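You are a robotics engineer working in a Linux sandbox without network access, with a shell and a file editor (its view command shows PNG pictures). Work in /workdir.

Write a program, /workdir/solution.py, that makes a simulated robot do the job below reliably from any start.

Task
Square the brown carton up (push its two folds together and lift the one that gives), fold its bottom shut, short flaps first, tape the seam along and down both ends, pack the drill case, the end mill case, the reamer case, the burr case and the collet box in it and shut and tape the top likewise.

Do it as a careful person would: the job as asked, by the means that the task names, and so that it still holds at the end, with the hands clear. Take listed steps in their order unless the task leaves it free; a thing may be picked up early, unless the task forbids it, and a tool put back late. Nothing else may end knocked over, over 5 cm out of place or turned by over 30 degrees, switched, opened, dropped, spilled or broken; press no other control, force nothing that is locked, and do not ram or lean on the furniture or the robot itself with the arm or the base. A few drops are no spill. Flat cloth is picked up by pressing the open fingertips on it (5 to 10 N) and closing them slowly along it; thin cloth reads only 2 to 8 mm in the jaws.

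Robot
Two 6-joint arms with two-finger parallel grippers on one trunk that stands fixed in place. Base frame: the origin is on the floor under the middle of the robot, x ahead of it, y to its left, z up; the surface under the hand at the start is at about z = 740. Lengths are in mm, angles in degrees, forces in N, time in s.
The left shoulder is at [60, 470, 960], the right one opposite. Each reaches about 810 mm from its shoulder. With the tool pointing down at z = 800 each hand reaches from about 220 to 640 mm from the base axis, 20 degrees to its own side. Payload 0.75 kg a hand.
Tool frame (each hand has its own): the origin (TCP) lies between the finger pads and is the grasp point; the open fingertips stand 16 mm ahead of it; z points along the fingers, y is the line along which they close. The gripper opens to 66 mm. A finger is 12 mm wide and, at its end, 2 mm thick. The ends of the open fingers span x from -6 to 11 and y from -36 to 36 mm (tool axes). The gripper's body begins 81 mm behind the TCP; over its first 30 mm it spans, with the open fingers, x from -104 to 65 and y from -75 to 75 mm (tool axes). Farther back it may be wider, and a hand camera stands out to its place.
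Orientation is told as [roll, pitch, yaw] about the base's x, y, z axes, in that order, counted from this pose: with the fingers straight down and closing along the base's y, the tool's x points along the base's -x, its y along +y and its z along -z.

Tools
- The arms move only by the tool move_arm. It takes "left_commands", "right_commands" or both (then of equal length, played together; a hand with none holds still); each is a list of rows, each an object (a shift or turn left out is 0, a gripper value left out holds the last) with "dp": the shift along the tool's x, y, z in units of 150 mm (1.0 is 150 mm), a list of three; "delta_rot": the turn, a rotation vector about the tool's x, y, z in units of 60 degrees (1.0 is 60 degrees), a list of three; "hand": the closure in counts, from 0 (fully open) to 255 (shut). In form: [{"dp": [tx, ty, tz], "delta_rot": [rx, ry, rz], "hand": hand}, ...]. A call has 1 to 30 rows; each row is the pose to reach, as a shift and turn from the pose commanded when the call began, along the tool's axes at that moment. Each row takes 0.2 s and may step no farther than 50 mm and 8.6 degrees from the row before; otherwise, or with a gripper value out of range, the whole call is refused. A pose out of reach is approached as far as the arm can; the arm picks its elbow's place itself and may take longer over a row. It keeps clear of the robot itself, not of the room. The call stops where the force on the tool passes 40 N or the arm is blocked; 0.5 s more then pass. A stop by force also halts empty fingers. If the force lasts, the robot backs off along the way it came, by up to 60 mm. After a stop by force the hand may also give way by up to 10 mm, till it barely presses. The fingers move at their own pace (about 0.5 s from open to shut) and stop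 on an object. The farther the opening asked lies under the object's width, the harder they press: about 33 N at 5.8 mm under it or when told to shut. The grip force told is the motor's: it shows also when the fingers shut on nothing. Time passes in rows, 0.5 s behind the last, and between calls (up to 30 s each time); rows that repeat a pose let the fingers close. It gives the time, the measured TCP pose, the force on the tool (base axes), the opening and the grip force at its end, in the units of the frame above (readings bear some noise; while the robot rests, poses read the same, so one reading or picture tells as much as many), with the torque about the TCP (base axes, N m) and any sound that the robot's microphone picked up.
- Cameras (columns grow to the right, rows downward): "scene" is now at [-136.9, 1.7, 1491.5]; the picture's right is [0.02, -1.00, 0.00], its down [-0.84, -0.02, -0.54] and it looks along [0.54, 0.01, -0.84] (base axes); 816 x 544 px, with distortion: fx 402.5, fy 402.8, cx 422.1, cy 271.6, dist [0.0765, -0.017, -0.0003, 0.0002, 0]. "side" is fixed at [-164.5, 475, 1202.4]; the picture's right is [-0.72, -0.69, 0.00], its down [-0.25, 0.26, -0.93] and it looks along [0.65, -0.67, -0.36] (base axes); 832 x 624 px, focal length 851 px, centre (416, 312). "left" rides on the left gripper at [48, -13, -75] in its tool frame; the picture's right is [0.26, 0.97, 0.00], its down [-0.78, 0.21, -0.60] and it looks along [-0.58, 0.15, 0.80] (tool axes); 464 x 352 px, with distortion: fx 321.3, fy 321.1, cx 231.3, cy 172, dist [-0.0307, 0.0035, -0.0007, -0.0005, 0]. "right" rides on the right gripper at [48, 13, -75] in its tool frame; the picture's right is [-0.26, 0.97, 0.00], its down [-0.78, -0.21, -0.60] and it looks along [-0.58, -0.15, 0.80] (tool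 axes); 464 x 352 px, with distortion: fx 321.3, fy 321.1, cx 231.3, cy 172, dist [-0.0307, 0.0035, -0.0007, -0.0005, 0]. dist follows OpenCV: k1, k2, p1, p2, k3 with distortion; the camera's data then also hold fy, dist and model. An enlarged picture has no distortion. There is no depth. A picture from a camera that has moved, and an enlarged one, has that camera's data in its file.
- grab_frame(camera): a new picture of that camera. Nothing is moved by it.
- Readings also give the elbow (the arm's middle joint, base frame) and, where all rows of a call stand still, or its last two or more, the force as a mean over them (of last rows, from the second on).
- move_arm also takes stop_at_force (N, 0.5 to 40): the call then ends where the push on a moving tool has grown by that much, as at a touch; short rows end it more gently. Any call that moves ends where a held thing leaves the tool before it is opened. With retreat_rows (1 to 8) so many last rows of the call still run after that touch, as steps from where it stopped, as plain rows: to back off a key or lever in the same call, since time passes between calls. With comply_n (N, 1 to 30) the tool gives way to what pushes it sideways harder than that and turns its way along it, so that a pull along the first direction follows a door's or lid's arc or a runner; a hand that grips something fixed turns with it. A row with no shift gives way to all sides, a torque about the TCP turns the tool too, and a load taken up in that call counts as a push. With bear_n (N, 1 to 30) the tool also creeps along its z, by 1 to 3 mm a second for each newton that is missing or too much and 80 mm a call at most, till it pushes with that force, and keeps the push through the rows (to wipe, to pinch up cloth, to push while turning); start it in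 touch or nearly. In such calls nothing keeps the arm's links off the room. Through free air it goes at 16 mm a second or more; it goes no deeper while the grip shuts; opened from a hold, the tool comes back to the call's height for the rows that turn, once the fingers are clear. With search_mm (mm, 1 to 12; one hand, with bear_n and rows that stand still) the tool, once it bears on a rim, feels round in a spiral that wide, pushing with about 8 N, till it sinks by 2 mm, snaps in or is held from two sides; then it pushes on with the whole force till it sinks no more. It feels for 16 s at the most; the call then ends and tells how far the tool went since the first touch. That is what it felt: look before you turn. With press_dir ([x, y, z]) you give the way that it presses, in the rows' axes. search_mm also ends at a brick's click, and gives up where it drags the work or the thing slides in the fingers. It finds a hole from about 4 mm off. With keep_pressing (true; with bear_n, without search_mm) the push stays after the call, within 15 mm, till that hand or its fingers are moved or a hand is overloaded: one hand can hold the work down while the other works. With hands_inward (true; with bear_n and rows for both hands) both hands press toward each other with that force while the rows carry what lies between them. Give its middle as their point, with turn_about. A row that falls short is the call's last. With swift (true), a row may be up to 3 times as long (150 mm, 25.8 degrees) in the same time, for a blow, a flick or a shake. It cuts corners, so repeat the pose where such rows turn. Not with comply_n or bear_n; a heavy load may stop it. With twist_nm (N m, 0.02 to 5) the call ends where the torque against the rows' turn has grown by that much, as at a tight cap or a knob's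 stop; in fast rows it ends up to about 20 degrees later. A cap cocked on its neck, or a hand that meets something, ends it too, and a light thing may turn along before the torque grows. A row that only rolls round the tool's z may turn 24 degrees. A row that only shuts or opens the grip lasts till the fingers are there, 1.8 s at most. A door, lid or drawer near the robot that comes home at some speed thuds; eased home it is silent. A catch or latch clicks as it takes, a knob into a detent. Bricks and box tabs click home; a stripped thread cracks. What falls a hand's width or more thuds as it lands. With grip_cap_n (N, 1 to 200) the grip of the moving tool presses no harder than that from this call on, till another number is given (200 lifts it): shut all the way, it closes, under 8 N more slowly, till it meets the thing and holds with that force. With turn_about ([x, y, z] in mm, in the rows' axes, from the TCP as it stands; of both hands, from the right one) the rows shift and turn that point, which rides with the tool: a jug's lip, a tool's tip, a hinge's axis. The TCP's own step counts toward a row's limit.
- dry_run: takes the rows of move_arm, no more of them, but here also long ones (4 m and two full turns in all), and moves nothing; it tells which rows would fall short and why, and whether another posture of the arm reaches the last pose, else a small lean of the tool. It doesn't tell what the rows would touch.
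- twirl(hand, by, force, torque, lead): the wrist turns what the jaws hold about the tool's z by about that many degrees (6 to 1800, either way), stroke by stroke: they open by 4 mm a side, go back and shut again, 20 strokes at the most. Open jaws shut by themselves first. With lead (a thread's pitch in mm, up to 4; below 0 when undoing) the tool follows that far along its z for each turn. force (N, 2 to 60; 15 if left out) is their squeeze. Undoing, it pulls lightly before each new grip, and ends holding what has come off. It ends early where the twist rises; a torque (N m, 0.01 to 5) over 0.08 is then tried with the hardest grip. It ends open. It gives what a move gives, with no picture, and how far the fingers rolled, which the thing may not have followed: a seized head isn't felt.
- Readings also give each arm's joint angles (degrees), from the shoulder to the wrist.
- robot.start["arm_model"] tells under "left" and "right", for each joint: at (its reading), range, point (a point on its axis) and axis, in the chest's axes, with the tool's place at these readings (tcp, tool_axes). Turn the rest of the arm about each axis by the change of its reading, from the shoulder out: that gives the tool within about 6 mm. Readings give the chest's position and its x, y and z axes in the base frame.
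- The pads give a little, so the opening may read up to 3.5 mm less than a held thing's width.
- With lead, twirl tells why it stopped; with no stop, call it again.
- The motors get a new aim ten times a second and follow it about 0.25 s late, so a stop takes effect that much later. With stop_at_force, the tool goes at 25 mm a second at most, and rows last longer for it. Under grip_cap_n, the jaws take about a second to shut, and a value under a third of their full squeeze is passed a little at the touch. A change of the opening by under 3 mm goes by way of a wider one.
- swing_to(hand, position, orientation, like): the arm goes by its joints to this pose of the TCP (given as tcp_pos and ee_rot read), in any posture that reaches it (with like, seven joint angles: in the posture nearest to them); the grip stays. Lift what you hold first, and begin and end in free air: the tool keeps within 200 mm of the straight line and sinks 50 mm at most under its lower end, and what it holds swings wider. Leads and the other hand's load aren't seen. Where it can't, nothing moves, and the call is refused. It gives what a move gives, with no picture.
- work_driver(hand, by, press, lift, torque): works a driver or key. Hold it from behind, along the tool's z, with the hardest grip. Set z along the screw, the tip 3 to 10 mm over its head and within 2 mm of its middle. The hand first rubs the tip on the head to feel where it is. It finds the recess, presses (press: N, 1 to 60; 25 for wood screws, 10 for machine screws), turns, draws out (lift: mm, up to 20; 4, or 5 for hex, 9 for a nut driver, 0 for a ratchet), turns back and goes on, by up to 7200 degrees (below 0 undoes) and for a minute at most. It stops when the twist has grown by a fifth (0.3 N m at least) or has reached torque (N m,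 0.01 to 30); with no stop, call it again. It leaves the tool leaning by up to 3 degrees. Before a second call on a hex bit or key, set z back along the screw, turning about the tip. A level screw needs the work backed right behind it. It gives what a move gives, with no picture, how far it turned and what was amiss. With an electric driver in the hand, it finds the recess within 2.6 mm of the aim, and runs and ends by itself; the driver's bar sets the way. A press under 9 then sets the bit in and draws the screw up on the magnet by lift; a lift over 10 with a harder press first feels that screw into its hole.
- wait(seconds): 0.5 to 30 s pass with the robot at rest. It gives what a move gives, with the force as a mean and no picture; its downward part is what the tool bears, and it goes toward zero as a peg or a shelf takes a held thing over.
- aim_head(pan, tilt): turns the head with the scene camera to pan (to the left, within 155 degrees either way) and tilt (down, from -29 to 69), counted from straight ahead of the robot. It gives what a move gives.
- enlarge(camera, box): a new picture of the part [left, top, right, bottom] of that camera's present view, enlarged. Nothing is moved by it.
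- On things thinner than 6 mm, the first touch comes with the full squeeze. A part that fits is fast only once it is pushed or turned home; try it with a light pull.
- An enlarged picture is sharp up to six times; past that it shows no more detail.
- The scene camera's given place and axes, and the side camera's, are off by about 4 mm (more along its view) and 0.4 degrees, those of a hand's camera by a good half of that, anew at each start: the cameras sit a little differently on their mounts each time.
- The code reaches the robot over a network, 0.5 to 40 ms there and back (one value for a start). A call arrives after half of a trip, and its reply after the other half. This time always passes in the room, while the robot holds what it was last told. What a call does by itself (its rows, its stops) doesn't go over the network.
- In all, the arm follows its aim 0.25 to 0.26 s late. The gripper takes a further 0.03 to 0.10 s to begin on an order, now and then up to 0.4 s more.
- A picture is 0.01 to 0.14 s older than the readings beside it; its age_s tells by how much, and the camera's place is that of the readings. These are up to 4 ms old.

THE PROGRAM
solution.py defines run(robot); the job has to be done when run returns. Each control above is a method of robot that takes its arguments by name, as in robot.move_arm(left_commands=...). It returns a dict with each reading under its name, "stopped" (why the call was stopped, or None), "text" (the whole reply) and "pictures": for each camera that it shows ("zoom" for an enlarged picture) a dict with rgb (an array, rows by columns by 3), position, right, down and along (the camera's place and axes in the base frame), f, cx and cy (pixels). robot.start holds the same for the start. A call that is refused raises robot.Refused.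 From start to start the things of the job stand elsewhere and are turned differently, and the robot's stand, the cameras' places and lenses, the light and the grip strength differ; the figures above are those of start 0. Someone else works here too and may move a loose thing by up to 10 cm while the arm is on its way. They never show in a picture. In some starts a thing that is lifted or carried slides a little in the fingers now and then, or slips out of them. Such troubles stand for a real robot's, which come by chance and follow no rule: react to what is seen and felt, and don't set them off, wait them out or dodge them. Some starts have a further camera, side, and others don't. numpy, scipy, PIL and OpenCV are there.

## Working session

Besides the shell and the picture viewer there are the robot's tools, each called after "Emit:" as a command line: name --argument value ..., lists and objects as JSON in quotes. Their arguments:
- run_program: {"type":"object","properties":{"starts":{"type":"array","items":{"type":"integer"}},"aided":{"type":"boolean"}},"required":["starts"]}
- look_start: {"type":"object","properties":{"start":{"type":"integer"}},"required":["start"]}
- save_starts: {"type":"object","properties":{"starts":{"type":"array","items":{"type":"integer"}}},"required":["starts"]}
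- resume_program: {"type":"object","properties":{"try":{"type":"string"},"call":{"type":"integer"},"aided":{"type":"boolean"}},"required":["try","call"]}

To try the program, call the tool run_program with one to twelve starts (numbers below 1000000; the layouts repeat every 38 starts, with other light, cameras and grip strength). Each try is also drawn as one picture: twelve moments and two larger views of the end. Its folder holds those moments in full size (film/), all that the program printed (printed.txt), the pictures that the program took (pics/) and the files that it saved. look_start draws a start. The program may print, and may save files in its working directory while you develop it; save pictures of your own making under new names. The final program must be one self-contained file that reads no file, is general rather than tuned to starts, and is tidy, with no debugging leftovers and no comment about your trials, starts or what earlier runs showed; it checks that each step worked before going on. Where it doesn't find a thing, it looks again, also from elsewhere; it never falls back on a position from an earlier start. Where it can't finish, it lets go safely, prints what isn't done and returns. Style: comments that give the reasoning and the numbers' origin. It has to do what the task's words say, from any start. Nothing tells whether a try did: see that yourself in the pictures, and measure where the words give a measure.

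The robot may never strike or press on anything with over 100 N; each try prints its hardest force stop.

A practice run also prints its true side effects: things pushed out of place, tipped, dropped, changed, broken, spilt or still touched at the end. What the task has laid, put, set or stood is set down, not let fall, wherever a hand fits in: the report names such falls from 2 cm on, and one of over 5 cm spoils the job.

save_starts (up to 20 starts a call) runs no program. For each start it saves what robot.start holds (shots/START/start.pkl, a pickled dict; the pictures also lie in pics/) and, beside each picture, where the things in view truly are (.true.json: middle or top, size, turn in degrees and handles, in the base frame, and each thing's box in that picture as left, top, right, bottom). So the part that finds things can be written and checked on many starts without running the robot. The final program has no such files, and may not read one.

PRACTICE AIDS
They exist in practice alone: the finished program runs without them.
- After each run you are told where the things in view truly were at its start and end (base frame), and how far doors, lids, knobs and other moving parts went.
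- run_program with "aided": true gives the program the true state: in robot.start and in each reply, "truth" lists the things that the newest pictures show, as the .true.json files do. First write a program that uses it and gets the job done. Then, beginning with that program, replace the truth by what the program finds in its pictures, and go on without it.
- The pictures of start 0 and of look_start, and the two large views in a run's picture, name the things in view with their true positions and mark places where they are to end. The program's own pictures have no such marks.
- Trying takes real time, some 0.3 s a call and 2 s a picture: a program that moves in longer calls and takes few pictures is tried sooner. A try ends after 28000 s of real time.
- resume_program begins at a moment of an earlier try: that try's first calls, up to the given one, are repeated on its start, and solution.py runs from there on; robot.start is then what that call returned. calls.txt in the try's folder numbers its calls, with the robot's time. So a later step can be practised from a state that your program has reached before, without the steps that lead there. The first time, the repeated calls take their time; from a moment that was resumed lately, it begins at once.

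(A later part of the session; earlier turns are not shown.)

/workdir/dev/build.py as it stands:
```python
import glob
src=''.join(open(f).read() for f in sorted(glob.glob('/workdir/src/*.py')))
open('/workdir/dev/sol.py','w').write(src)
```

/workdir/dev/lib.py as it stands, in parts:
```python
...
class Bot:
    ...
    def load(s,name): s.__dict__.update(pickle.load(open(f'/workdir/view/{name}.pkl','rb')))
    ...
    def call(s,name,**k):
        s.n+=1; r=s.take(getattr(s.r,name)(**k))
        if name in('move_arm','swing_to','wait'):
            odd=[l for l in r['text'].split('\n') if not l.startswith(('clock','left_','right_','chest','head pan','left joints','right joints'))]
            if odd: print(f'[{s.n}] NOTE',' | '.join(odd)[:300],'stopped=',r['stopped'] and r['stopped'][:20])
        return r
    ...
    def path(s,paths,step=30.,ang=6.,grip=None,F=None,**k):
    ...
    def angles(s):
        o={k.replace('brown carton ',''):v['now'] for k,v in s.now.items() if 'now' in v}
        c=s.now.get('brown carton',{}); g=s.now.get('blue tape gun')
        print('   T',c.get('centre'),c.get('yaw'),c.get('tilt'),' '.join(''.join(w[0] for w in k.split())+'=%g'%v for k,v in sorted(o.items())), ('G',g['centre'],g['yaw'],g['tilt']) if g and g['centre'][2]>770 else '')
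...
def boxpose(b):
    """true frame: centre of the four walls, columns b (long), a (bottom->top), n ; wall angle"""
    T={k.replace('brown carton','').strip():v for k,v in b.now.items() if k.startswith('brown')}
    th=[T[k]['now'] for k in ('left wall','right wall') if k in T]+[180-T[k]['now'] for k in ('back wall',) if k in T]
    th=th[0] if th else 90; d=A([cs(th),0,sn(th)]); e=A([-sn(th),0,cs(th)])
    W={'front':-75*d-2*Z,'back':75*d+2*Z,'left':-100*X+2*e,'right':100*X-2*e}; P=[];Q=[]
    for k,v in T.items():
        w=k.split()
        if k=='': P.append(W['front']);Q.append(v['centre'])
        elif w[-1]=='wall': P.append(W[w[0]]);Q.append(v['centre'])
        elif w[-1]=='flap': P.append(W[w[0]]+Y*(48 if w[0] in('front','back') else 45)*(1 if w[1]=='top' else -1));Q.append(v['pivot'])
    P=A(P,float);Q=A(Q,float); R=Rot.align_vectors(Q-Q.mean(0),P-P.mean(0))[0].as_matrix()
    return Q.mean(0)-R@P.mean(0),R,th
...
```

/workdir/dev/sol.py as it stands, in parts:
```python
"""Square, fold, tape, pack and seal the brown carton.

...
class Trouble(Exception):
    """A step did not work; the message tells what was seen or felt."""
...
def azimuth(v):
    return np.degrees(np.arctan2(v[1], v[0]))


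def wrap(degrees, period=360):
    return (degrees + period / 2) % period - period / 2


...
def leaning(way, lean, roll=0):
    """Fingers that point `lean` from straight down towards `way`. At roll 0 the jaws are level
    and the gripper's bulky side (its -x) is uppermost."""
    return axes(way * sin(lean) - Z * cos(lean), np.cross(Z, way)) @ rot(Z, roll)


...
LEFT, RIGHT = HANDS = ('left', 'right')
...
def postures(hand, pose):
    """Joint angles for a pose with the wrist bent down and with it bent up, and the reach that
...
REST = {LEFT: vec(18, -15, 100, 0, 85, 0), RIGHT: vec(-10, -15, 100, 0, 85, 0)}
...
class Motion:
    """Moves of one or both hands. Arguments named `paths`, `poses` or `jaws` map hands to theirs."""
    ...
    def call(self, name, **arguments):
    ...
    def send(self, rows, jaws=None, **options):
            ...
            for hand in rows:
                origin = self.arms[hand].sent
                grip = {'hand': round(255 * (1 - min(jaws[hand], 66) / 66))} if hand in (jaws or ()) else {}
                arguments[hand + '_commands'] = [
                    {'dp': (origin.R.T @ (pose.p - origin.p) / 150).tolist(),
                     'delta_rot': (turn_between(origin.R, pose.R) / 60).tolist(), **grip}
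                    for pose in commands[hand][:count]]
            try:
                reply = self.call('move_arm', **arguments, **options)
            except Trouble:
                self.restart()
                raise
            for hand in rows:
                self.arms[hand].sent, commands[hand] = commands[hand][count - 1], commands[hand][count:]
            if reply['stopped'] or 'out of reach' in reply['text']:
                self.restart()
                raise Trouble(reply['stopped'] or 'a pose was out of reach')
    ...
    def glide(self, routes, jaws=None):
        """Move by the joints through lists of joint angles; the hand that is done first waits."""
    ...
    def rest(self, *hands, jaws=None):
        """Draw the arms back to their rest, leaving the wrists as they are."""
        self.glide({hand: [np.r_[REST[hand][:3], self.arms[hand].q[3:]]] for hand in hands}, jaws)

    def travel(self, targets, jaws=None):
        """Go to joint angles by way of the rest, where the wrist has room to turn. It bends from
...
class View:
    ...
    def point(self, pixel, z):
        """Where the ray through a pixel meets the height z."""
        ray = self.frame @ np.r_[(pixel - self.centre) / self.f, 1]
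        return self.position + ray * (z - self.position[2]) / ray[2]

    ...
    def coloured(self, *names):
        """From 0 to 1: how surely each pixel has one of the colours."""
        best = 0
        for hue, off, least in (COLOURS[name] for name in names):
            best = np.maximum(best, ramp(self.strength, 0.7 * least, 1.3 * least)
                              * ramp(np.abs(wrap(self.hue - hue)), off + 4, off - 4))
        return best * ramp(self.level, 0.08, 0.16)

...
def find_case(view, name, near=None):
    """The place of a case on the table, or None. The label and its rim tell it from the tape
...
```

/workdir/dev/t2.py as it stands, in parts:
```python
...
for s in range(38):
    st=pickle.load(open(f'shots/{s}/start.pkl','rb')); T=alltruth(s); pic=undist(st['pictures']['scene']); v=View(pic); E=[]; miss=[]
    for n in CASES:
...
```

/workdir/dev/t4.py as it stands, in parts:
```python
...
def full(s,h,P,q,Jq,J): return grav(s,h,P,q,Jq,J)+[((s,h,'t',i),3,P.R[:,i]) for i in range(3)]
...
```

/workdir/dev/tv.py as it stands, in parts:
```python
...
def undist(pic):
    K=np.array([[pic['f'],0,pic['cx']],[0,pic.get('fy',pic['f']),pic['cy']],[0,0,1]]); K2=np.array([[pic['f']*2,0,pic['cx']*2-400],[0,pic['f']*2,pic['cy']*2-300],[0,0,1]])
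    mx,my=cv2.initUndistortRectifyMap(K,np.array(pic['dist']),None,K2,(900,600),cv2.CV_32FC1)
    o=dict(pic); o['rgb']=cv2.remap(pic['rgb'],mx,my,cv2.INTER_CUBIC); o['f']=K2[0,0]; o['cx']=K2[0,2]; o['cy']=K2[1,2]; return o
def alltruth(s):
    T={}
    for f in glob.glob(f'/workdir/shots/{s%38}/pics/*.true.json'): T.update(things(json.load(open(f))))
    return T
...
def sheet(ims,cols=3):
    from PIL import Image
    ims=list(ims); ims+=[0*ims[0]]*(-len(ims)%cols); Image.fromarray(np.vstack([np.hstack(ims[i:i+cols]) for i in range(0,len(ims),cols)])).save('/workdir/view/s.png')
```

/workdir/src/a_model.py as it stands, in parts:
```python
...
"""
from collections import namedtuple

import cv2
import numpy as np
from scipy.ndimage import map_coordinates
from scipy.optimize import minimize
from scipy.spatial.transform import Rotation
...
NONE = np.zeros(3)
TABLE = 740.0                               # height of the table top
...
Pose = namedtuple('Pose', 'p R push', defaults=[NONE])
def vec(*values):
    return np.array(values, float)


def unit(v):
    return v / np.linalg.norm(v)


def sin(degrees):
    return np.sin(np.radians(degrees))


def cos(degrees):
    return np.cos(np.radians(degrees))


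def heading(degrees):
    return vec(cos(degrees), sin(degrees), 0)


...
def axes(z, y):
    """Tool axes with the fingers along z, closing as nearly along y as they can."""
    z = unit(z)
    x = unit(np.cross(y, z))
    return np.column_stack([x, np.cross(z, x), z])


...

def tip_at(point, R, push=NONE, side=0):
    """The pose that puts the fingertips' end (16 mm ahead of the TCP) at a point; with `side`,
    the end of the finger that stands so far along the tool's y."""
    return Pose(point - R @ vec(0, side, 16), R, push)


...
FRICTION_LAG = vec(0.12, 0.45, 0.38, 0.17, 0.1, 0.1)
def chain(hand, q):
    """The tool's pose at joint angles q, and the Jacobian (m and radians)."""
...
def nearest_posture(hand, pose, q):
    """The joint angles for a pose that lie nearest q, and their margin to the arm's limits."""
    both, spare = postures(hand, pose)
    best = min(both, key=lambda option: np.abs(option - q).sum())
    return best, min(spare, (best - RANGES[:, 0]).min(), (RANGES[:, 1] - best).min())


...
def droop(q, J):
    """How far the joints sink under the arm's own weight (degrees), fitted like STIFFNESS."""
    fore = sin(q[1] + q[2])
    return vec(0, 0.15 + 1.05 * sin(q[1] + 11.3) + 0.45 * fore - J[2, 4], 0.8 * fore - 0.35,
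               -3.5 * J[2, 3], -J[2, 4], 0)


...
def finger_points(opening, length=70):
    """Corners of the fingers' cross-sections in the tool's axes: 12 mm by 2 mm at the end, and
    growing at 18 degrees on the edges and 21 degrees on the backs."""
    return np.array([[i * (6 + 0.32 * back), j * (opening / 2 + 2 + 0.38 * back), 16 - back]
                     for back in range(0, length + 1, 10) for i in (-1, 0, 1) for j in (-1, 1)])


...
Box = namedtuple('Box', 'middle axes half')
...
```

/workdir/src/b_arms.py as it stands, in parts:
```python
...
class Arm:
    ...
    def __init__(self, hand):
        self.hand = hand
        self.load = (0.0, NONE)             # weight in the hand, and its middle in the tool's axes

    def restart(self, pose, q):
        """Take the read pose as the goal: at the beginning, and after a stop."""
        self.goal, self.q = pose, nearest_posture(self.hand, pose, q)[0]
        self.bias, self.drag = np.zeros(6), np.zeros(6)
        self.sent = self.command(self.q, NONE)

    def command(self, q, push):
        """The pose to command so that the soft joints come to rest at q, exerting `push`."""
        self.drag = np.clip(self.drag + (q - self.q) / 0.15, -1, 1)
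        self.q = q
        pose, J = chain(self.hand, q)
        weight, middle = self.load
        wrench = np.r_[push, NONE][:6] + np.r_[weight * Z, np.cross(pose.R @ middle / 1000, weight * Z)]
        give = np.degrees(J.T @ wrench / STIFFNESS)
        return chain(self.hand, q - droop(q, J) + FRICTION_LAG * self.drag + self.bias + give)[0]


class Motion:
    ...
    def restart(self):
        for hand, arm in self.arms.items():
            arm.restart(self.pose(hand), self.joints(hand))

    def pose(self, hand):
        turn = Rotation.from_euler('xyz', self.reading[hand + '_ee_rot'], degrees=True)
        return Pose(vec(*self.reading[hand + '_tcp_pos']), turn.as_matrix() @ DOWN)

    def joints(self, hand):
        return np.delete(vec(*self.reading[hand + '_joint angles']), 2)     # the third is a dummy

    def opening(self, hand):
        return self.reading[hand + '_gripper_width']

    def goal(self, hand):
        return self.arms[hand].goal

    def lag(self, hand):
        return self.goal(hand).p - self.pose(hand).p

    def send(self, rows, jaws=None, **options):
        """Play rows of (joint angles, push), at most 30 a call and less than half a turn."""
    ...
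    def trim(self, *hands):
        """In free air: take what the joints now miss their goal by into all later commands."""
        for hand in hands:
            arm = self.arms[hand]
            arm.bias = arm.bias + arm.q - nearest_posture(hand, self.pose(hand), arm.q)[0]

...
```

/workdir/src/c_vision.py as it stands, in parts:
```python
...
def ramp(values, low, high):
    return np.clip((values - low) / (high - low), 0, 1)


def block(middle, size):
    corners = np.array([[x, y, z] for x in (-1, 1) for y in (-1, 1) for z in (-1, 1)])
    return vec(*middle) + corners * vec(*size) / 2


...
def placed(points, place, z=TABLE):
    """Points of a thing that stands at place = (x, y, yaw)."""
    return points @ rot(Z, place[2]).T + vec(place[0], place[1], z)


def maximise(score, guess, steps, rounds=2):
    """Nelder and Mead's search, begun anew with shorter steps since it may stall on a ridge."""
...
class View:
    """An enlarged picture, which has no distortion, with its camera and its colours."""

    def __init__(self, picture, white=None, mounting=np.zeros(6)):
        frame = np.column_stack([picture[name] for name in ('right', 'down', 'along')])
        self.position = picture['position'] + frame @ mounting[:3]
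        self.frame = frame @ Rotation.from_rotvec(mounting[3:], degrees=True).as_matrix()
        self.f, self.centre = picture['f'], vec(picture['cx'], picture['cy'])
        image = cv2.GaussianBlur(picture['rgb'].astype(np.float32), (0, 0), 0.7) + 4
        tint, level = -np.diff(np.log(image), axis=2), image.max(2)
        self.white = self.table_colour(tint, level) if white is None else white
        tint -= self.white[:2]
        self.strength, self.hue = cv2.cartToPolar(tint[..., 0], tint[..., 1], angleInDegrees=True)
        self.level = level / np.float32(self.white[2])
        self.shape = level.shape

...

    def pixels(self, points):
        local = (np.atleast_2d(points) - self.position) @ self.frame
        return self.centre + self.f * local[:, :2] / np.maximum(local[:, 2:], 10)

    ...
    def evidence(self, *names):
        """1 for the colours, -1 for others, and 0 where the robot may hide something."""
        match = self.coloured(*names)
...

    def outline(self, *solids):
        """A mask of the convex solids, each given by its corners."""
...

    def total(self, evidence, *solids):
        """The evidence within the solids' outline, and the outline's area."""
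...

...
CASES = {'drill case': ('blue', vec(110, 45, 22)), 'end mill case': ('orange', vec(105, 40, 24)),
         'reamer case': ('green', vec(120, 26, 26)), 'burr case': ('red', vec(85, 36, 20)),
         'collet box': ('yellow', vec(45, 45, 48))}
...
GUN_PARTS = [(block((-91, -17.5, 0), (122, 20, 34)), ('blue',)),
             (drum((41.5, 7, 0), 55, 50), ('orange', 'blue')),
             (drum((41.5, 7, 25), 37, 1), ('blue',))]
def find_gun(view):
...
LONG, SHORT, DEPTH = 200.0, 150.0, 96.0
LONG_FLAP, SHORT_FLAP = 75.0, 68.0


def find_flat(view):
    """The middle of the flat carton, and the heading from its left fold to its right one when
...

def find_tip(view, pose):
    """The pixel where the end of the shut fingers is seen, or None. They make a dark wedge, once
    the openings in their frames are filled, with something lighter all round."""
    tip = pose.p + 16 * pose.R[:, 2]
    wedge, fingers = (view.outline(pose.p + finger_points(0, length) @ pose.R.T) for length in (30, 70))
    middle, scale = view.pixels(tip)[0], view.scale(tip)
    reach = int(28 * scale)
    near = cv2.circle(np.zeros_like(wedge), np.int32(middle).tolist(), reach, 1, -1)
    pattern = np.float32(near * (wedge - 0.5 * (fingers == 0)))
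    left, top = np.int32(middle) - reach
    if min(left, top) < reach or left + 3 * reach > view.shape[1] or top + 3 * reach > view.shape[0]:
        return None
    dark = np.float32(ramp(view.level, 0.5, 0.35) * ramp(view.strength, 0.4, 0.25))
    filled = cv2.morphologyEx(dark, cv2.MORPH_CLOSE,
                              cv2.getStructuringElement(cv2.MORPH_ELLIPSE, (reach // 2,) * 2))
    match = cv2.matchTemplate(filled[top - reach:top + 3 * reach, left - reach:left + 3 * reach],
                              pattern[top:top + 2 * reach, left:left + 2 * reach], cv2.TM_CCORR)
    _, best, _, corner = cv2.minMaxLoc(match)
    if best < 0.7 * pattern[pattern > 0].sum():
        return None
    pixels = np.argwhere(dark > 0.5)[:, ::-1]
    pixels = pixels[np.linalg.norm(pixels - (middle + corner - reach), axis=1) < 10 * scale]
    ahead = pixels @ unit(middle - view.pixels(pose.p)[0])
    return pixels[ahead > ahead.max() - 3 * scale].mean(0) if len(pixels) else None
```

View /workdir/view/s.png

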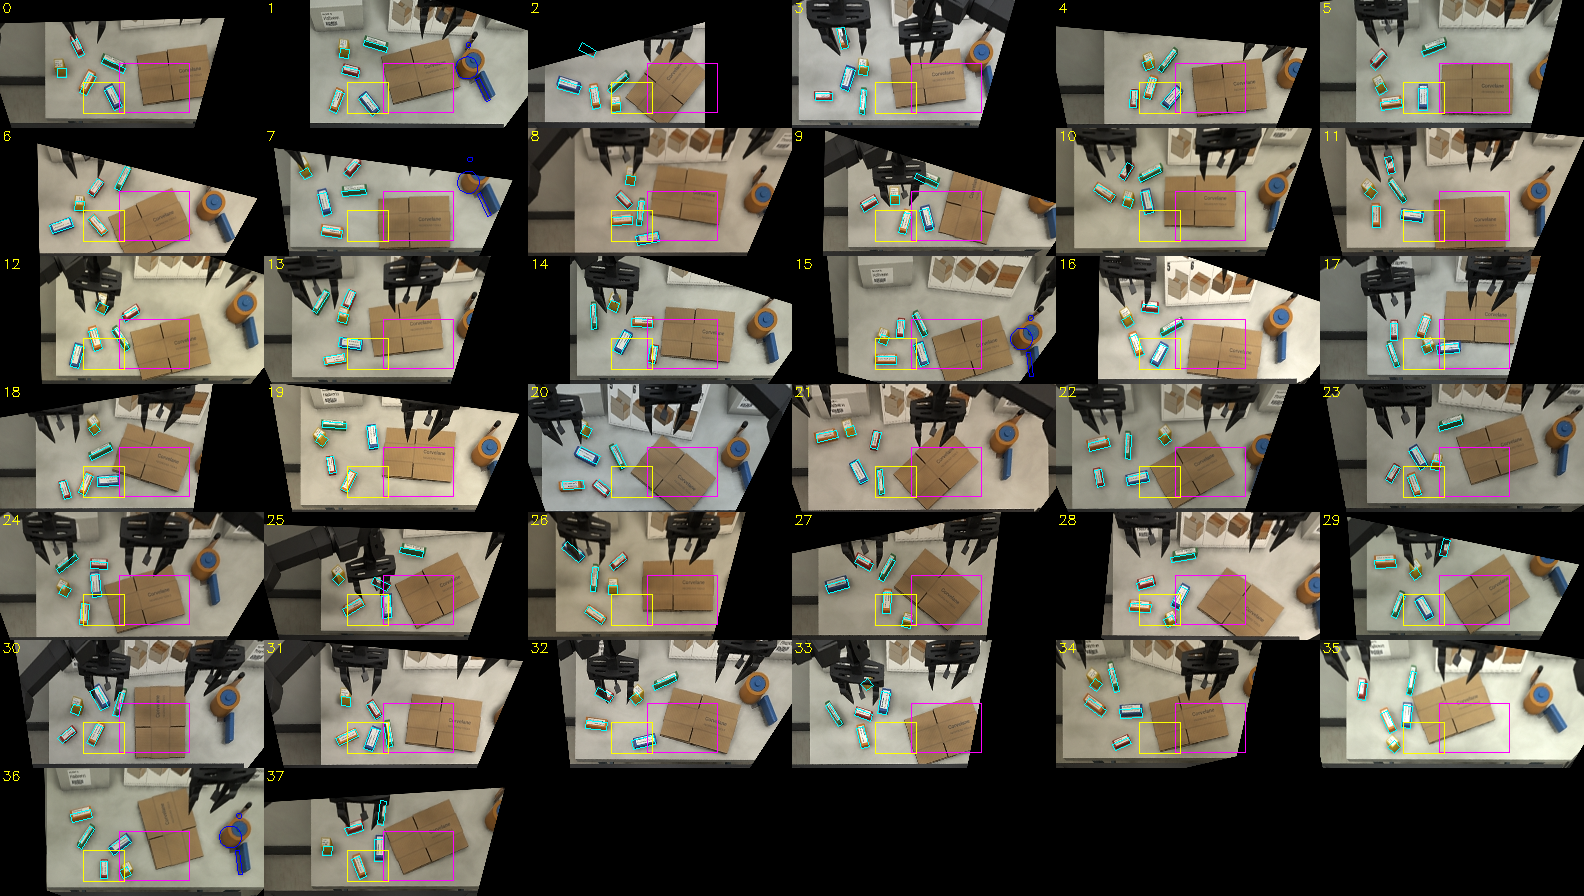

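```bash
cd /workdir; python3 - <<'EOF'
s=open('src/a_model.py').read()
s=s.replace('''def tip_at(point, R, push=NONE, side=0):
    """The pose that puts the fingertips' end (16 mm ahead of the TCP) at a point; with `side`,
    the end of the finger that stands so far along the tool's y."""
    return Pose(point - R @ vec(0, side, 16), R, push)
''','''TIP = vec(3, 0, 16)                         # the end of the shut fingers, in the tool's axes


def tip_at(point, R, push=NONE, side=0):
    """The pose that puts the fingertips' end at a point; with `side`, the end of the finger that
    stands so far along the tool's y."""
    return Pose(point - R @ (TIP + side * Y), R, push)


def tip_of(pose, side=0):
    return pose.p + pose.R @ (TIP + side * Y)
''')
s=s.replace("np.array([[i * (6 + 0.32 * back), j * (opening / 2 + 2 + 0.38 * back), 16 - back]\n                     for back","np.array([TIP + (i * (5 + 0.32 * back), j * (opening / 2 + 2 + 0.38 * back), -back)\n                     for back").replace("12 mm by 2 mm at the end","10 mm by 2 mm at the end")
s=s.replace("from scipy.ndimage import map_coordinates\nfrom scipy.optimize import minimize","from scipy.optimize import least_squares, minimize")
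open('src/a_model.py','w').write(s)

s=open('src/b_arms.py').read()
s=s.replace("""        self.load = (0.0, NONE) ""","""        self.zero = np.zeros(6)             # true joint angles less the read ones
        self.load = (0.0, NONE) """)
s=s.replace('''    def restart(self, pose, q):
        """Take the read pose as the goal: at the beginning, and after a stop."""
        self.goal, self.q = pose, nearest_posture(self.hand, pose, q)[0]
''','''    def restart(self, q):
        """Take the place where the arm is as its goal: at the beginning, and after a stop."""
        self.goal, self.q = chain(self.hand, q)[0], q
''')
s=s.replace("""        return chain(self.hand, q - droop(q, J) + FRICTION_LAG * self.drag + self.bias + give)[0]
""","""        aim = q - self.zero - droop(q, J) + FRICTION_LAG * self.drag + self.bias + give
        return chain(self.hand, aim)[0]
""")
s=s.replace("arm.restart(self.pose(hand), self.joints(hand))","arm.restart(self.joints(hand))")
a=s.index("    def pose(self, hand):"); b=s.index("    def opening(")
s=s[:a]+'''    def joints(self, hand):
        """The true joint angles. The third of the seven readings is a dummy."""
        return np.delete(self.reading[hand + '_joint angles'], 2) + self.arms[hand].zero

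    def pose(self, hand):
        return chain(hand, self.joints(hand))[0]

    def set_zero(self, hand, zero):
        arm = self.arms[hand]
        arm.q, arm.zero = arm.q + zero - arm.zero, zero
        arm.goal = chain(hand, arm.q)[0]

'''+s[b:]
s=s.replace("arm.bias + arm.q - nearest_posture(hand, self.pose(hand), arm.q)[0]","arm.bias + arm.q - self.joints(hand)")
open('src/b_arms.py','w').write(s)

s=open('src/c_vision.py').read()
a=s.index("    def __init__(self, picture, white=None"); b=s.index("        image = cv2.GaussianBlur")
s=s[:a]+'''    def __init__(self, picture, white=None):
        self.position = picture['position']
        self.frame = np.column_stack([picture[name] for name in ('right', 'down', 'along')])
        self.f, self.centre = picture['f'], vec(picture['cx'], picture['cy'])
'''+s[b:]
s=s.replace('''    def pixels(self, points):
''','''    def remounted(self, error):
        """The same picture from a camera shifted and turned by `error`, in its own axes."""
        view = copy(self)
        view.position = self.position + self.frame @ error[:3]
        view.frame = self.frame @ Rotation.from_rotvec(error[3:], degrees=True).as_matrix()
        return view

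    def pixels(self, points):
''')
a=s.index("def find_tip(")
s=s[:a]+'''class Carton(namedtuple('Carton', 'x y yaw skew height flaps')):
    """The standing carton: its middle, the heading of `along`, how far the short walls are off
    square, the rim's height, and the upper flaps' angles inward from upright. These are in the
    order of `sides`: the short ones of the left and the right hand, the near and the far one."""

    @property
    def rim(self):
        return vec(self.x, self.y, self.height)

    @property
    def along(self):
        return heading(self.yaw)

    @property
    def across(self):
        return heading(self.yaw + 90)

    @property
    def sides(self):
        """For each wall: the middle of its top edge, half of that edge, and the way inward."""
        long, short = (LONG / 2 + 2) * self.along, (SHORT / 2 + 2) * heading(self.yaw + 90 + self.skew)
        ends = [(self.rim + k * long, short, -k * heading(self.yaw + self.skew)) for k in (1, -1)]
        return ends + [(self.rim + k * short, long, -k * self.across) for k in (1, -1)]

    def solids(self):
        middle, half, _ = self.sides[0]
        corners = [self.rim + 1.02 * (i * (middle - self.rim) + j * half) for i in (-1, 1) for j in (-1, 1)]
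        body = np.vstack([corners, np.array(corners) + (TABLE - self.height) * Z])
        return [body] + [
            np.array([hinge + 0.98 * i * half + j * length * (Z * cos(angle) + inward * sin(angle))
                      for i in (-1, 1) for j in (0, 1)])
            for (hinge, half, inward), angle, length in zip(self.sides, self.flaps, FLAPS)]


def fit_carton(view, evidence, solids, guess, steps):
    """The values (x, y, yaw, skew) whose solids cover the card best, or None. The search begins
    on a grid, since the carton may have been moved by 10 cm."""
    def score(values):
        return view.total(evidence, *solids(values))[0]

    grid = [guess + (x, y, yaw, 0) for x in range(-100, 101, 25) for y in range(-100, 101, 25)
            for yaw in (-25, 0, 25)]
    values = maximise(score, max(grid, key=score), steps)
    inside = evidence[view.outline(*solids(values)) > 0]
    seen = inside.size > 0 and np.mean(inside > 0.5) > 0.35 and np.mean(inside < -0.5) < 0.12
    return values if seen else None


def lying_middle(values):
    """The middle of the squared carton that still lies on a long wall; its short walls lean
    by `skew` towards its heading."""
    return vec(*values[:2], TABLE + 2 + (SHORT / 2 + 2) * cos(values[3]))


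def find_lying(view, evidence, guess):
    def solids(values):
        wall = (SHORT / 2 + 3.5) * (Z * cos(values[3]) + X * sin(values[3]))
        corners = [i * (LONG / 2 + 3.5) * X + j * wall + k * (DEPTH / 2 + LONG_FLAP) * Y
                   for i in (-1, 1) for j in (-1, 1) for k in (-1, 1)]
        return [placed(np.array(corners), values, lying_middle(values)[2])]

    return fit_carton(view, evidence, solids, guess, vec(10, 10, 6, 10))


def find_standing(view, evidence, guess):
    """Walls and flaps are fitted in turn. A flap whose outline lies within the rest gives no
    evidence, and keeps the angle of the guess."""
    def walls(carton):
        values = fit_carton(view, evidence, lambda x: Carton(*x, *carton[4:]).solids(),
                            vec(*carton[:4]), vec(8, 8, 5, 6))
        return None if values is None else Carton(*values, *carton[4:])

    def with_flap(carton, side, angle):
        return carton._replace(flaps=carton.flaps[:side] + (angle,) + carton.flaps[side + 1:])

    carton, doubt = guess, 3 * view.scale(guess.rim) ** 2        # mm2 for each degree
    for _ in range(3):
        before, carton = carton, walls(carton) or carton
        for side in range(4):
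            carton = max((with_flap(carton, side, angle) for angle in range(-110, 111, 5)),
                         key=lambda option: view.total(evidence, *option.solids())[0]
                         - doubt * abs(option.flaps[side] - guess.flaps[side]))
        if np.abs(np.subtract(carton.flaps, before.flaps)).max() <= 5:
            break
    return walls(carton)


def find_tips(view, pose):
    """The pixels where the ends of the open fingers are seen, by their side in the tool's y.
    Each makes a dark wedge, once the opening in its frame is filled, with lighter all round."""
    sides, scale = (-34, 34), view.scale(pose.p)
    ends = view.pixels([tip_of(pose, side) for side in sides])
    near, pattern = np.zeros(view.shape, np.uint8), np.zeros(view.shape, np.float32)
    for side, end in zip(sides, ends):
        cv2.circle(near, np.int32(end).tolist(), int(26 * scale), 1, -1)
        finger = finger_points(66)
        finger = finger[finger[:, 1] * side > 0]
        inner = finger * (1, 0, 1) + (side - np.sign(side)) * Y
        pattern += view.outline(pose.p + np.vstack([finger, inner]) @ pose.R.T)
    pattern = np.float32(near * (1.5 * np.minimum(pattern, 1) - 0.5))
    dark = np.float32(ramp(view.level, 0.5, 0.35) * ramp(view.strength, 0.4, 0.25))
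    disc = cv2.getStructuringElement(cv2.MORPH_ELLIPSE, (int(14 * scale),) * 2)
    reach = int(35 * scale)                 # the fingers have been seen up to 25 mm off
    filled = np.pad(cv2.morphologyEx(dark, cv2.MORPH_CLOSE, disc), reach)
    _, best, _, corner = cv2.minMaxLoc(cv2.matchTemplate(filled, pattern, cv2.TM_CCORR))
    if best < 0.4 * pattern[pattern > 0].sum() + 1:
        return {}
    pixels, found = np.argwhere(dark > 0.5)[:, ::-1], {}
    for side, end in zip(sides, ends):
        close = pixels[np.linalg.norm(pixels - (end + corner - reach), axis=1) < 10 * scale]
        ahead = close @ unit(end - view.pixels(tip_of(pose, side) - pose.R[:, 2])[0])
        if len(close):
            found[side] = close[ahead > ahead.max() - 3 * scale].mean(0)
    return found


class TableMap:
    """Where the table is clear, in cells of 5 mm: the smooth, pale patch round the things of the
    job, and the places that these take up. It ends at the table's edges and at the dark lines
    under the leaflet and the parcels."""
    CELL, CORNER, SHAPE = 5.0, vec(200, -800), (120, 270)

    def __init__(self, view, things):
        shade = cv2.GaussianBlur(np.log(view.level), (0, 0), 1.2)
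        slope = np.hypot(*np.gradient(shade)) * view.scale(vec(450, 0, TABLE))     # for each mm
        clear = np.uint8((slope < 0.012) & (view.strength < 0.1) & (view.level > 0.6))
        taken = cv2.dilate(view.outline(*things), np.ones((15, 15)))
        cells = np.dstack([*np.indices(self.SHAPE) * self.CELL, np.full(self.SHAPE, TABLE)])
        pixels = np.float32(view.pixels(cells.reshape(-1, 3) + np.r_[self.CORNER, 0]))
        clear, taken = (cv2.remap(mask, pixels.reshape(*self.SHAPE, 2), None, cv2.INTER_NEAREST)
                        for mask in (cv2.erode(clear, np.ones((3, 3))), taken))
        _, patches = cv2.connectedComponents(cv2.morphologyEx(clear, cv2.MORPH_OPEN, np.ones((4, 4))))
        around = np.bincount(patches[:70][cv2.dilate(taken, np.ones((9, 9)))[:70] > 0])
        table = np.isin(patches, np.flatnonzero(around[1:] > 20) + 1) | (taken > 0)
        self.table = cv2.morphologyEx(np.uint8(table), cv2.MORPH_CLOSE, np.ones((3, 3)))
        self.room = self.CELL * cv2.distanceTransform(self.table, cv2.DIST_L2, 5)

    def room_at(self, points):
        """How far the nearest of these points lies within the clear table."""
        cells = np.int32(np.round((points[:, :2] - self.CORNER) / self.CELL))
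        return self.room[tuple(np.clip(cells, 0, np.subtract(self.SHAPE, 1)).T)].min()

    def behind(self):
        """Boxes for whatever stands behind the clear table, as high as the leaflet (265 mm)."""
        boxes = []
        for first in range(0, self.SHAPE[1], 6):
            depths = [np.flatnonzero(column).max() for column in self.table[:, first:first + 6].T
                      if column[:70].sum() > 40]
            if depths:
                x, y = self.CORNER + self.CELL * vec(np.median(depths) + 1, first + 2.5)
                boxes.append(Box(vec(max(x, 560) + 200, y, TABLE), np.eye(3), vec(200, 15, 265)))
        return boxes
'''
s=s.replace("LONG_FLAP, SHORT_FLAP = 75.0, 68.0\n","LONG_FLAP, SHORT_FLAP = 75.0, 70.0\nFLAPS = (SHORT_FLAP, SHORT_FLAP, LONG_FLAP, LONG_FLAP)\n")
open('src/c_vision.py','w').write(s)
s=open('src/a_model.py').read()
s=s.replace("from collections import namedtuple\n","from collections import namedtuple\nfrom copy import copy\n")
open('src/a_model.py','w').write(s)
EOF
python3 dev/build.py; cat > dev/t1.py <<'EOF'
from tv import *
ims=[]
def solids(T):
    o=[placed(block(sz*Z/2,sz),vec(*T[n]['centre'][:2],T[n]['yaw'])) for n,(c,sz) in CASES.items()]
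    return o
for s in (5,15,16):
    o=pickle.load(open('runs/044_start%d/survey.pkl'%s,'rb')); T=alltruth(s); pic=undist(o[0][1]); v=View(pic,View(o[2][1]).white)
    th=solids(T); p=find_flat(v); th.append(placed(block((0,0,5),(350,246,10)),p)); g=find_gun(v); th+=[placed(P,g,769) for P,_ in GUN_PARTS]
    M=TableMap(v,th); im=pic['rgb'].copy()
    for i,j in np.argwhere(M.table[::2,::2]): cv2.circle(im,np.int32(v.pixels(vec(200+10*i,-800+10*j,740))[0]).tolist(),1,(0,255,0),-1)
    for b in M.behind(): cv2.circle(im,np.int32(v.pixels(b.middle-200*X)[0]).tolist(),3,(255,0,0),-1)
    ims.append(cv2.resize(im,(810,540)))
sheet(ims,2)
EOF
python3 dev/t1.py
```

```text
Traceback (most recent call last):
  File "/workdir/dev/t1.py", line 8, in <module>
    th=solids(T); p=find_flat(v); th.append(placed(block((0,0,5),(350,246,10)),p)); g=find_gun(v); th+=[placed(P,g,769) for P,_ in GUN_PARTS]
                                                                                                        ~~~~~~^^^^^^^^^
  File "/workdir/dev/sol.py", line 456, in placed
    return points @ rot(Z, place[2]).T + vec(place[0], place[1], z)
                           ~~~~~^^^
TypeError: 'NoneType' object is not subscriptable
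```

View /workdir/view/s.png

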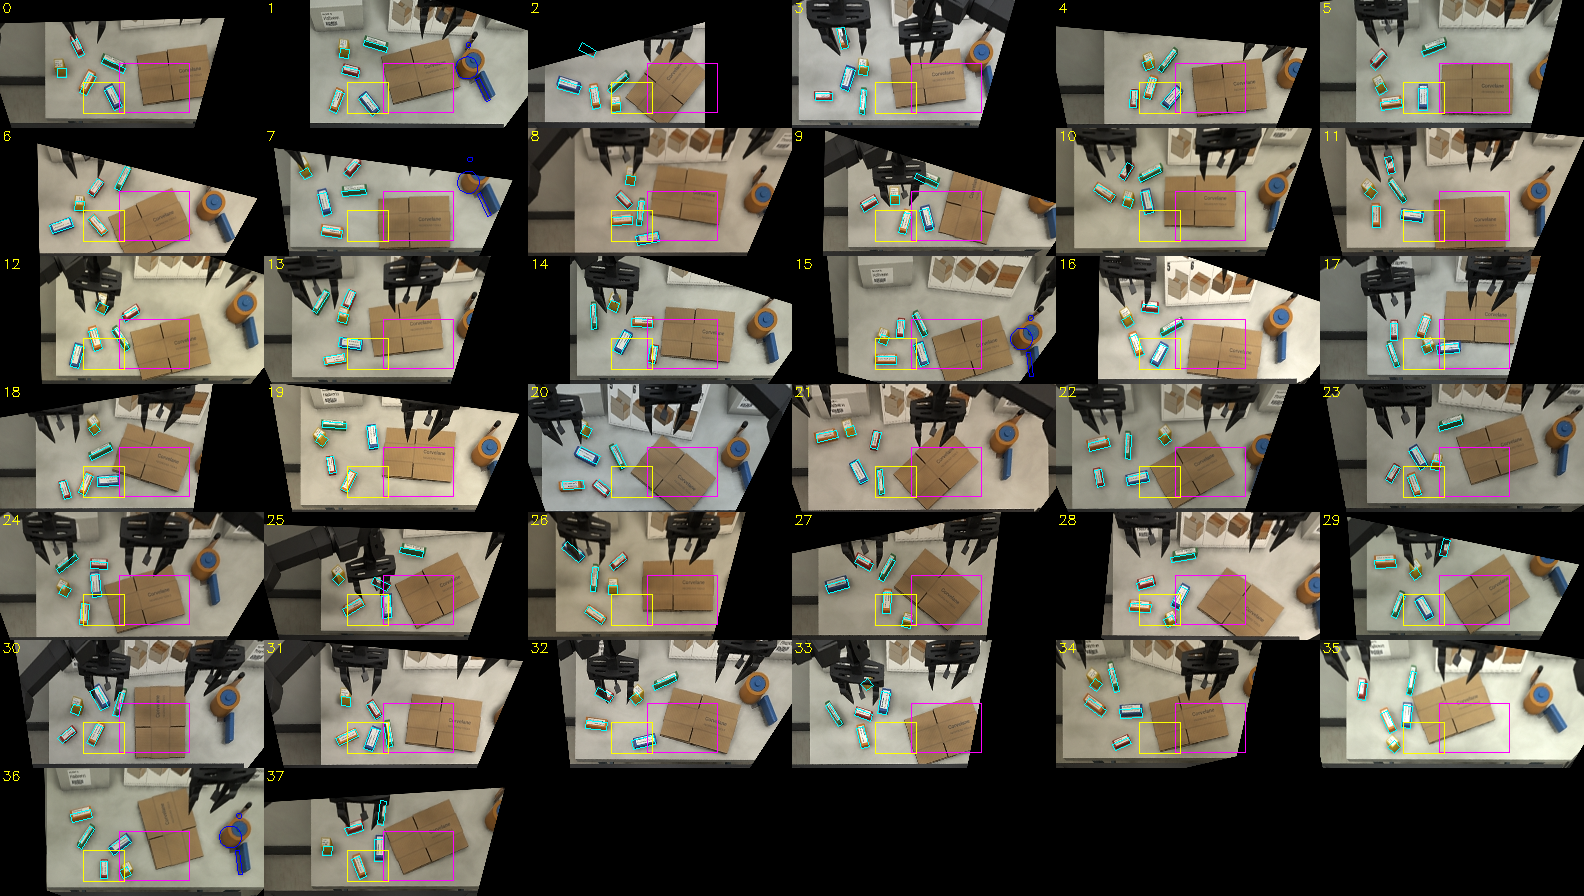

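```bash
cd /workdir; rm view/s.png; cat > src/d_eyes.py <<'EOF'


# ---------------------------------------------------------------------------------------------
# Looking

# Pan and tilt of the head: the first shows the whole table, the others are for looking again.
HEAD = [(-8, 50), (12, 54), (-30, 48)]

# Postures in which the head's camera sees both open fingers against the table: the place of the
# fingertips, the heading, lean and roll of `leaning`, and which way the wrist is bent. Of many
# such, these leave the least doubt about the joints' zeros (under 2 mm at the fingertips).
SHOWINGS = {LEFT: [(290, 110, 890, -40, 80, 30, 0), (430, 40, 880, -100, 40, 180, 0),
                   (280, 140, 880, -150, 30, -30, 0), (300, 140, 930, -110, 80, 60, 0),
                   (330, 20, 980, -40, 90, 60, 0), (390, 30, 840, -120, 40, 0, 1)],
            RIGHT: [(300, -440, 860, 60, 60, 0, 0), (350, -300, 980, 10, 90, 0, 0),
                    (280, -120, 940, 90, 80, 180, 0), (430, -140, 850, 60, 60, 0, 1),
                    (320, -370, 950, 60, 90, 120, 1), (430, -200, 850, 130, 30, -150, 1)]}

# How far the camera's place and axes (as told) and each arm's joint zeros (as measured) may be off.
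DOUBT = np.r_[4, 4, 6, 0.4, 0.4, 0.4, [1, 0.5, 0.8, 2, 2, 2.5] * 2]


class Eyes:
    """The head's camera, brought into agreement with the arms, and the hands' cameras."""

    def __init__(self, motion):
        self.motion, self.mounting, self.white = motion, np.zeros(6), None
        self.head = self.whole = self.backdrop = None

    def aim(self, head):
        if head != self.head:
            self.motion.call('aim_head', pan=head[0], tilt=head[1])
            self.whole = self.motion.call('grab_frame', camera='scene')['pictures']['scene']
            self.head = head

    def view(self, point, width, head=HEAD[0]):
        """A picture from the head of about `width` mm round a point."""
        self.aim(head)
        whole = View(self.whole, vec(0, 0, 255))
        size = vec(*whole.shape[::-1])
        part = size * min(1, width * whole.scale(point) / size[0])
        corner = np.clip(whole.pixels(point)[0] - part / 2, 0, size - part)
        box = np.int32([*corner, *(corner + part)]).tolist()
        view = View(self.motion.call('enlarge', camera='scene', box=box)['pictures']['zoom'], self.white)
        self.white = view.white
        return view.remounted(self.mounting)

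    def hand_view(self, hand):
        """A picture from a hand, placed where the hand truly is."""
        height, width = self.motion.robot.start['pictures'][hand]['rgb'].shape[:2]
        view = View(self.motion.call('enlarge', camera=hand, box=[0, 0, width, height])['pictures']['zoom'])
        q = self.motion.joints(hand)
        true, read = (chain(hand, angles)[0] for angles in (q, q - self.motion.arms[hand].zero))
        turn = true.R @ read.R.T
        view.position, view.frame = true.p + turn @ (view.position - read.p), turn @ view.frame
        return view

    def calibrate(self):
        """Show the fingers to the head's camera, and find the camera's error and the joints'
        zeros that put them where they were seen."""
        motion, sightings = self.motion, []
        for pair in zip(*SHOWINGS.values()):
            motion.travel({hand: postures(hand, tip_at(vec(x, y, z), leaning(heading(way), lean, roll)))[0][bent]
                           for hand, (x, y, z, way, lean, roll, bent) in zip(HANDS, pair)},
                          {LEFT: 66, RIGHT: 66})
            for hand in HANDS:
                view = self.view(tip_of(motion.pose(hand)), 300)
                sightings += [(hand, motion.joints(hand), view, side, pixel)
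                              for side, pixel in find_tips(view, motion.pose(hand)).items()]
        motion.rest(*HANDS)

        def misses(errors):
            zeros, rows = dict(zip(HANDS, errors[6:].reshape(2, 6))), []
            for hand, q, view, side, pixel in sightings:
                end = tip_of(chain(hand, q + zeros[hand])[0], side)
                rows.append((view.remounted(errors[:6]).pixels(end)[0] - pixel) / view.scale(end))
            return np.reshape(rows, (-1, 2))

        # A fingertip is found within about 1 mm; a wrong find loses its weight round by round.
        errors, weights = np.zeros(18), np.ones(len(sightings))
        for tolerance in (8, 4, 2.5, 2.5):
            errors = least_squares(lambda x: np.r_[(misses(x).T * weights).ravel(), x / DOUBT], errors).x
            weights = 1 / (1 + np.sum(misses(errors) ** 2, axis=1) / tolerance ** 2)
        for hand, zero in zip(HANDS, errors[6:].reshape(2, 6)):
            if sum(weight > 0.5 for weight, seen in zip(weights, sightings) if seen[0] == hand) < 6:
                raise Trouble(f'the {hand} fingers were not seen well enough to aim them')
            motion.set_zero(hand, zero)
        self.mounting = errors[:6]
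        return misses(errors)

    def search(self, name, find, point, width):
        """Look near a point, then more widely and with the head turned elsewhere."""
        looks = [(point, width, HEAD[0]), (point, width + 300, HEAD[0])]
        looks += [(vec(450, y, TABLE), 800, head) for head in HEAD for y in (150, -200, -550)]
        for look in looks:
            found = find(self.view(*look))
            if found is not None:
                return found
        raise Trouble(f'the {name} was not found')

    def map_table(self, things):
        """Map the table, and note the card-coloured drawings behind it."""
        view = self.view(vec(450, -150, TABLE), 1500)
        card = np.uint8(view.coloured('card') > 0.2) & ~cv2.dilate(view.outline(*things), np.ones((15, 15)))
        self.backdrop = view, cv2.dilate(card, np.ones((5, 5)))
        return TableMap(view, things)

    def card(self, view):
        """Evidence for the carton alone: none from the drawings, the tape or the orange case."""
        first, drawings = self.backdrop
        square = block((450, 0, TABLE), (200, 200, 0))[::2]
        warp = cv2.getPerspectiveTransform(np.float32(first.pixels(square)), np.float32(view.pixels(square)))
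        drawings = cv2.warpPerspective(drawings, warp, view.shape[::-1], flags=cv2.INTER_NEAREST)
        evidence = view.evidence('card')
        doubtful = np.maximum(drawings, ramp(view.strength, 0.5, 0.65))
        return np.float32(np.where(evidence > 0, evidence * (1 - doubtful), evidence))
EOF
python3 dev/build.py
cat > dev/harness.py <<'EOF'
"""dev only: logs truth, counts calls, saves checkpoints"""
import sys,os,pickle,contextlib,traceback,time; sys.path.insert(0,'/workdir/dev')
import sol
from sol import *
np.set_printoptions(precision=1,suppress=True,linewidth=220)
class Spy:
    def __init__(s,robot,n=0,start=None):
        s.r=robot; s.n=n; s.start=start or robot.start; s.Refused=robot.Refused; s.now={}; s.truth={}; s.clock=0; s.watch=None; s.pics=[]
    def __getattr__(s,name):
        def f(**k):
            s.n+=1; r=getattr(s.r,name)(**k); s.clock=r.get('clock',s.clock)
            if r.get('truth') and r.get('pictures'):
                t=r['truth']; s.now={x['name']:x for x in (t['things'] if isinstance(t,dict) else t)}; s.truth.update(s.now)
            if name=='enlarge': s.pics.append((s.n,{a:b for a,b in r['pictures']['zoom'].items() if a!='rgb'},dict(s.now)))
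            odd=[l for l in r['text'].split('\n') if 'heard' in l or 'reach' in l]
            if odd or r.get('stopped'): print(f'  [{s.n}] NOTE',' | '.join(odd)[:120],r.get('stopped') and r['stopped'][:100])
            if name=='move_arm' and s.watch: s.watch(r)
            return r
        return f
def angles(T):
    o={k.replace('brown carton ',''):v['now'] for k,v in T.items() if 'now' in v}; c=T.get('brown carton',{})
    return f"T {c.get('centre')} {c.get('yaw')} {c.get('tilt')} "+' '.join(''.join(w[0] for w in k.split())+'=%g'%v for k,v in sorted(o.items()))
def boxpose(now):
    T={k.replace('brown carton','').strip():v for k,v in now.items() if k.startswith('brown')}
    th=[T[k]['now'] for k in ('left wall','right wall') if k in T]+[180-T[k]['now'] for k in ('back wall',) if k in T]
    th=th[0] if th else 90; d=vec(cos(th),0,sin(th)); e=vec(-sin(th),0,cos(th))
    W={'front':-75*d-2*Z,'back':75*d+2*Z,'left':-100*X+2*e,'right':100*X-2*e}; P=[];Q=[]
    for k,v in T.items():
        w=k.split()
        if k=='': P.append(W['front']);Q.append(v['centre'])
        elif w[-1]=='wall': P.append(W[w[0]]);Q.append(v['centre'])
        elif w[-1]=='flap': P.append(W[w[0]]+Y*(48 if w[0] in('front','back') else 45)*(1 if w[1]=='top' else -1));Q.append(v['pivot'])
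    if len(P)<3: return None
    P=np.array(P,float);Q=np.array(Q,float); R=Rotation.align_vectors(Q-Q.mean(0),P-P.mean(0))[0].as_matrix()
    return Q.mean(0)-R@P.mean(0),R,th
def logged(fn):
    def run(robot):
        with open('log.txt','w',buffering=1) as f, contextlib.redirect_stdout(f):
            spy=Spy(robot)
            try: fn(spy)
            except Exception: traceback.print_exc(file=f)
            pickle.dump(spy.pics,open('pics.pkl','wb'))
    return run
EOF
cat > solution.py <<'EOF'
import sys; sys.path.insert(0,'/workdir/dev')
from harness import *
@logged
def run(robot):
    m=Motion(robot); e=Eyes(m)
    m.glide({h:[np.r_[m.arms[h].q[0],REST[h][1:3],m.arms[h].q[3:]],REST[h]] for h in HANDS})
    e.view(vec(420,-100,740),900)
    print(np.linalg.norm(e.calibrate(),axis=1)); print(e.mounting*(1,1,1,10,10,10),[m.arms[h].zero for h in HANDS],robot.clock)
    v=e.view(vec(460,80,740),800); th=[]
    for n,(c,sz) in CASES.items():
        p=find_case(v,n); T=robot.truth.get(n); th.append(placed(block(sz*Z/2,sz),p)); print(n,p,T and np.r_[p[:2]-T['centre'][:2],wrap(p[2]-T['yaw'],90)])
    p=e.search('flat',find_flat,vec(420,-300,740),800); th.append(placed(block((0,0,5),(350,246,10)),p)); b=boxpose(robot.now); print(p,b and (p[:2]-b[0][:2],p[2]-azimuth(b[1][:,0])))
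    g=e.search('gun',find_gun,vec(480,-570,760),750); th+=[placed(P,g,769) for P,_ in GUN_PARTS]; T=robot.truth.get('blue tape gun'); print(g,T and g-vec(*T['centre'][:2],T['yaw']))
    M=e.map_table(th); pickle.dump((e.backdrop,th),open('map.pkl','wb'))
EOF
```

```text
(no output)
```

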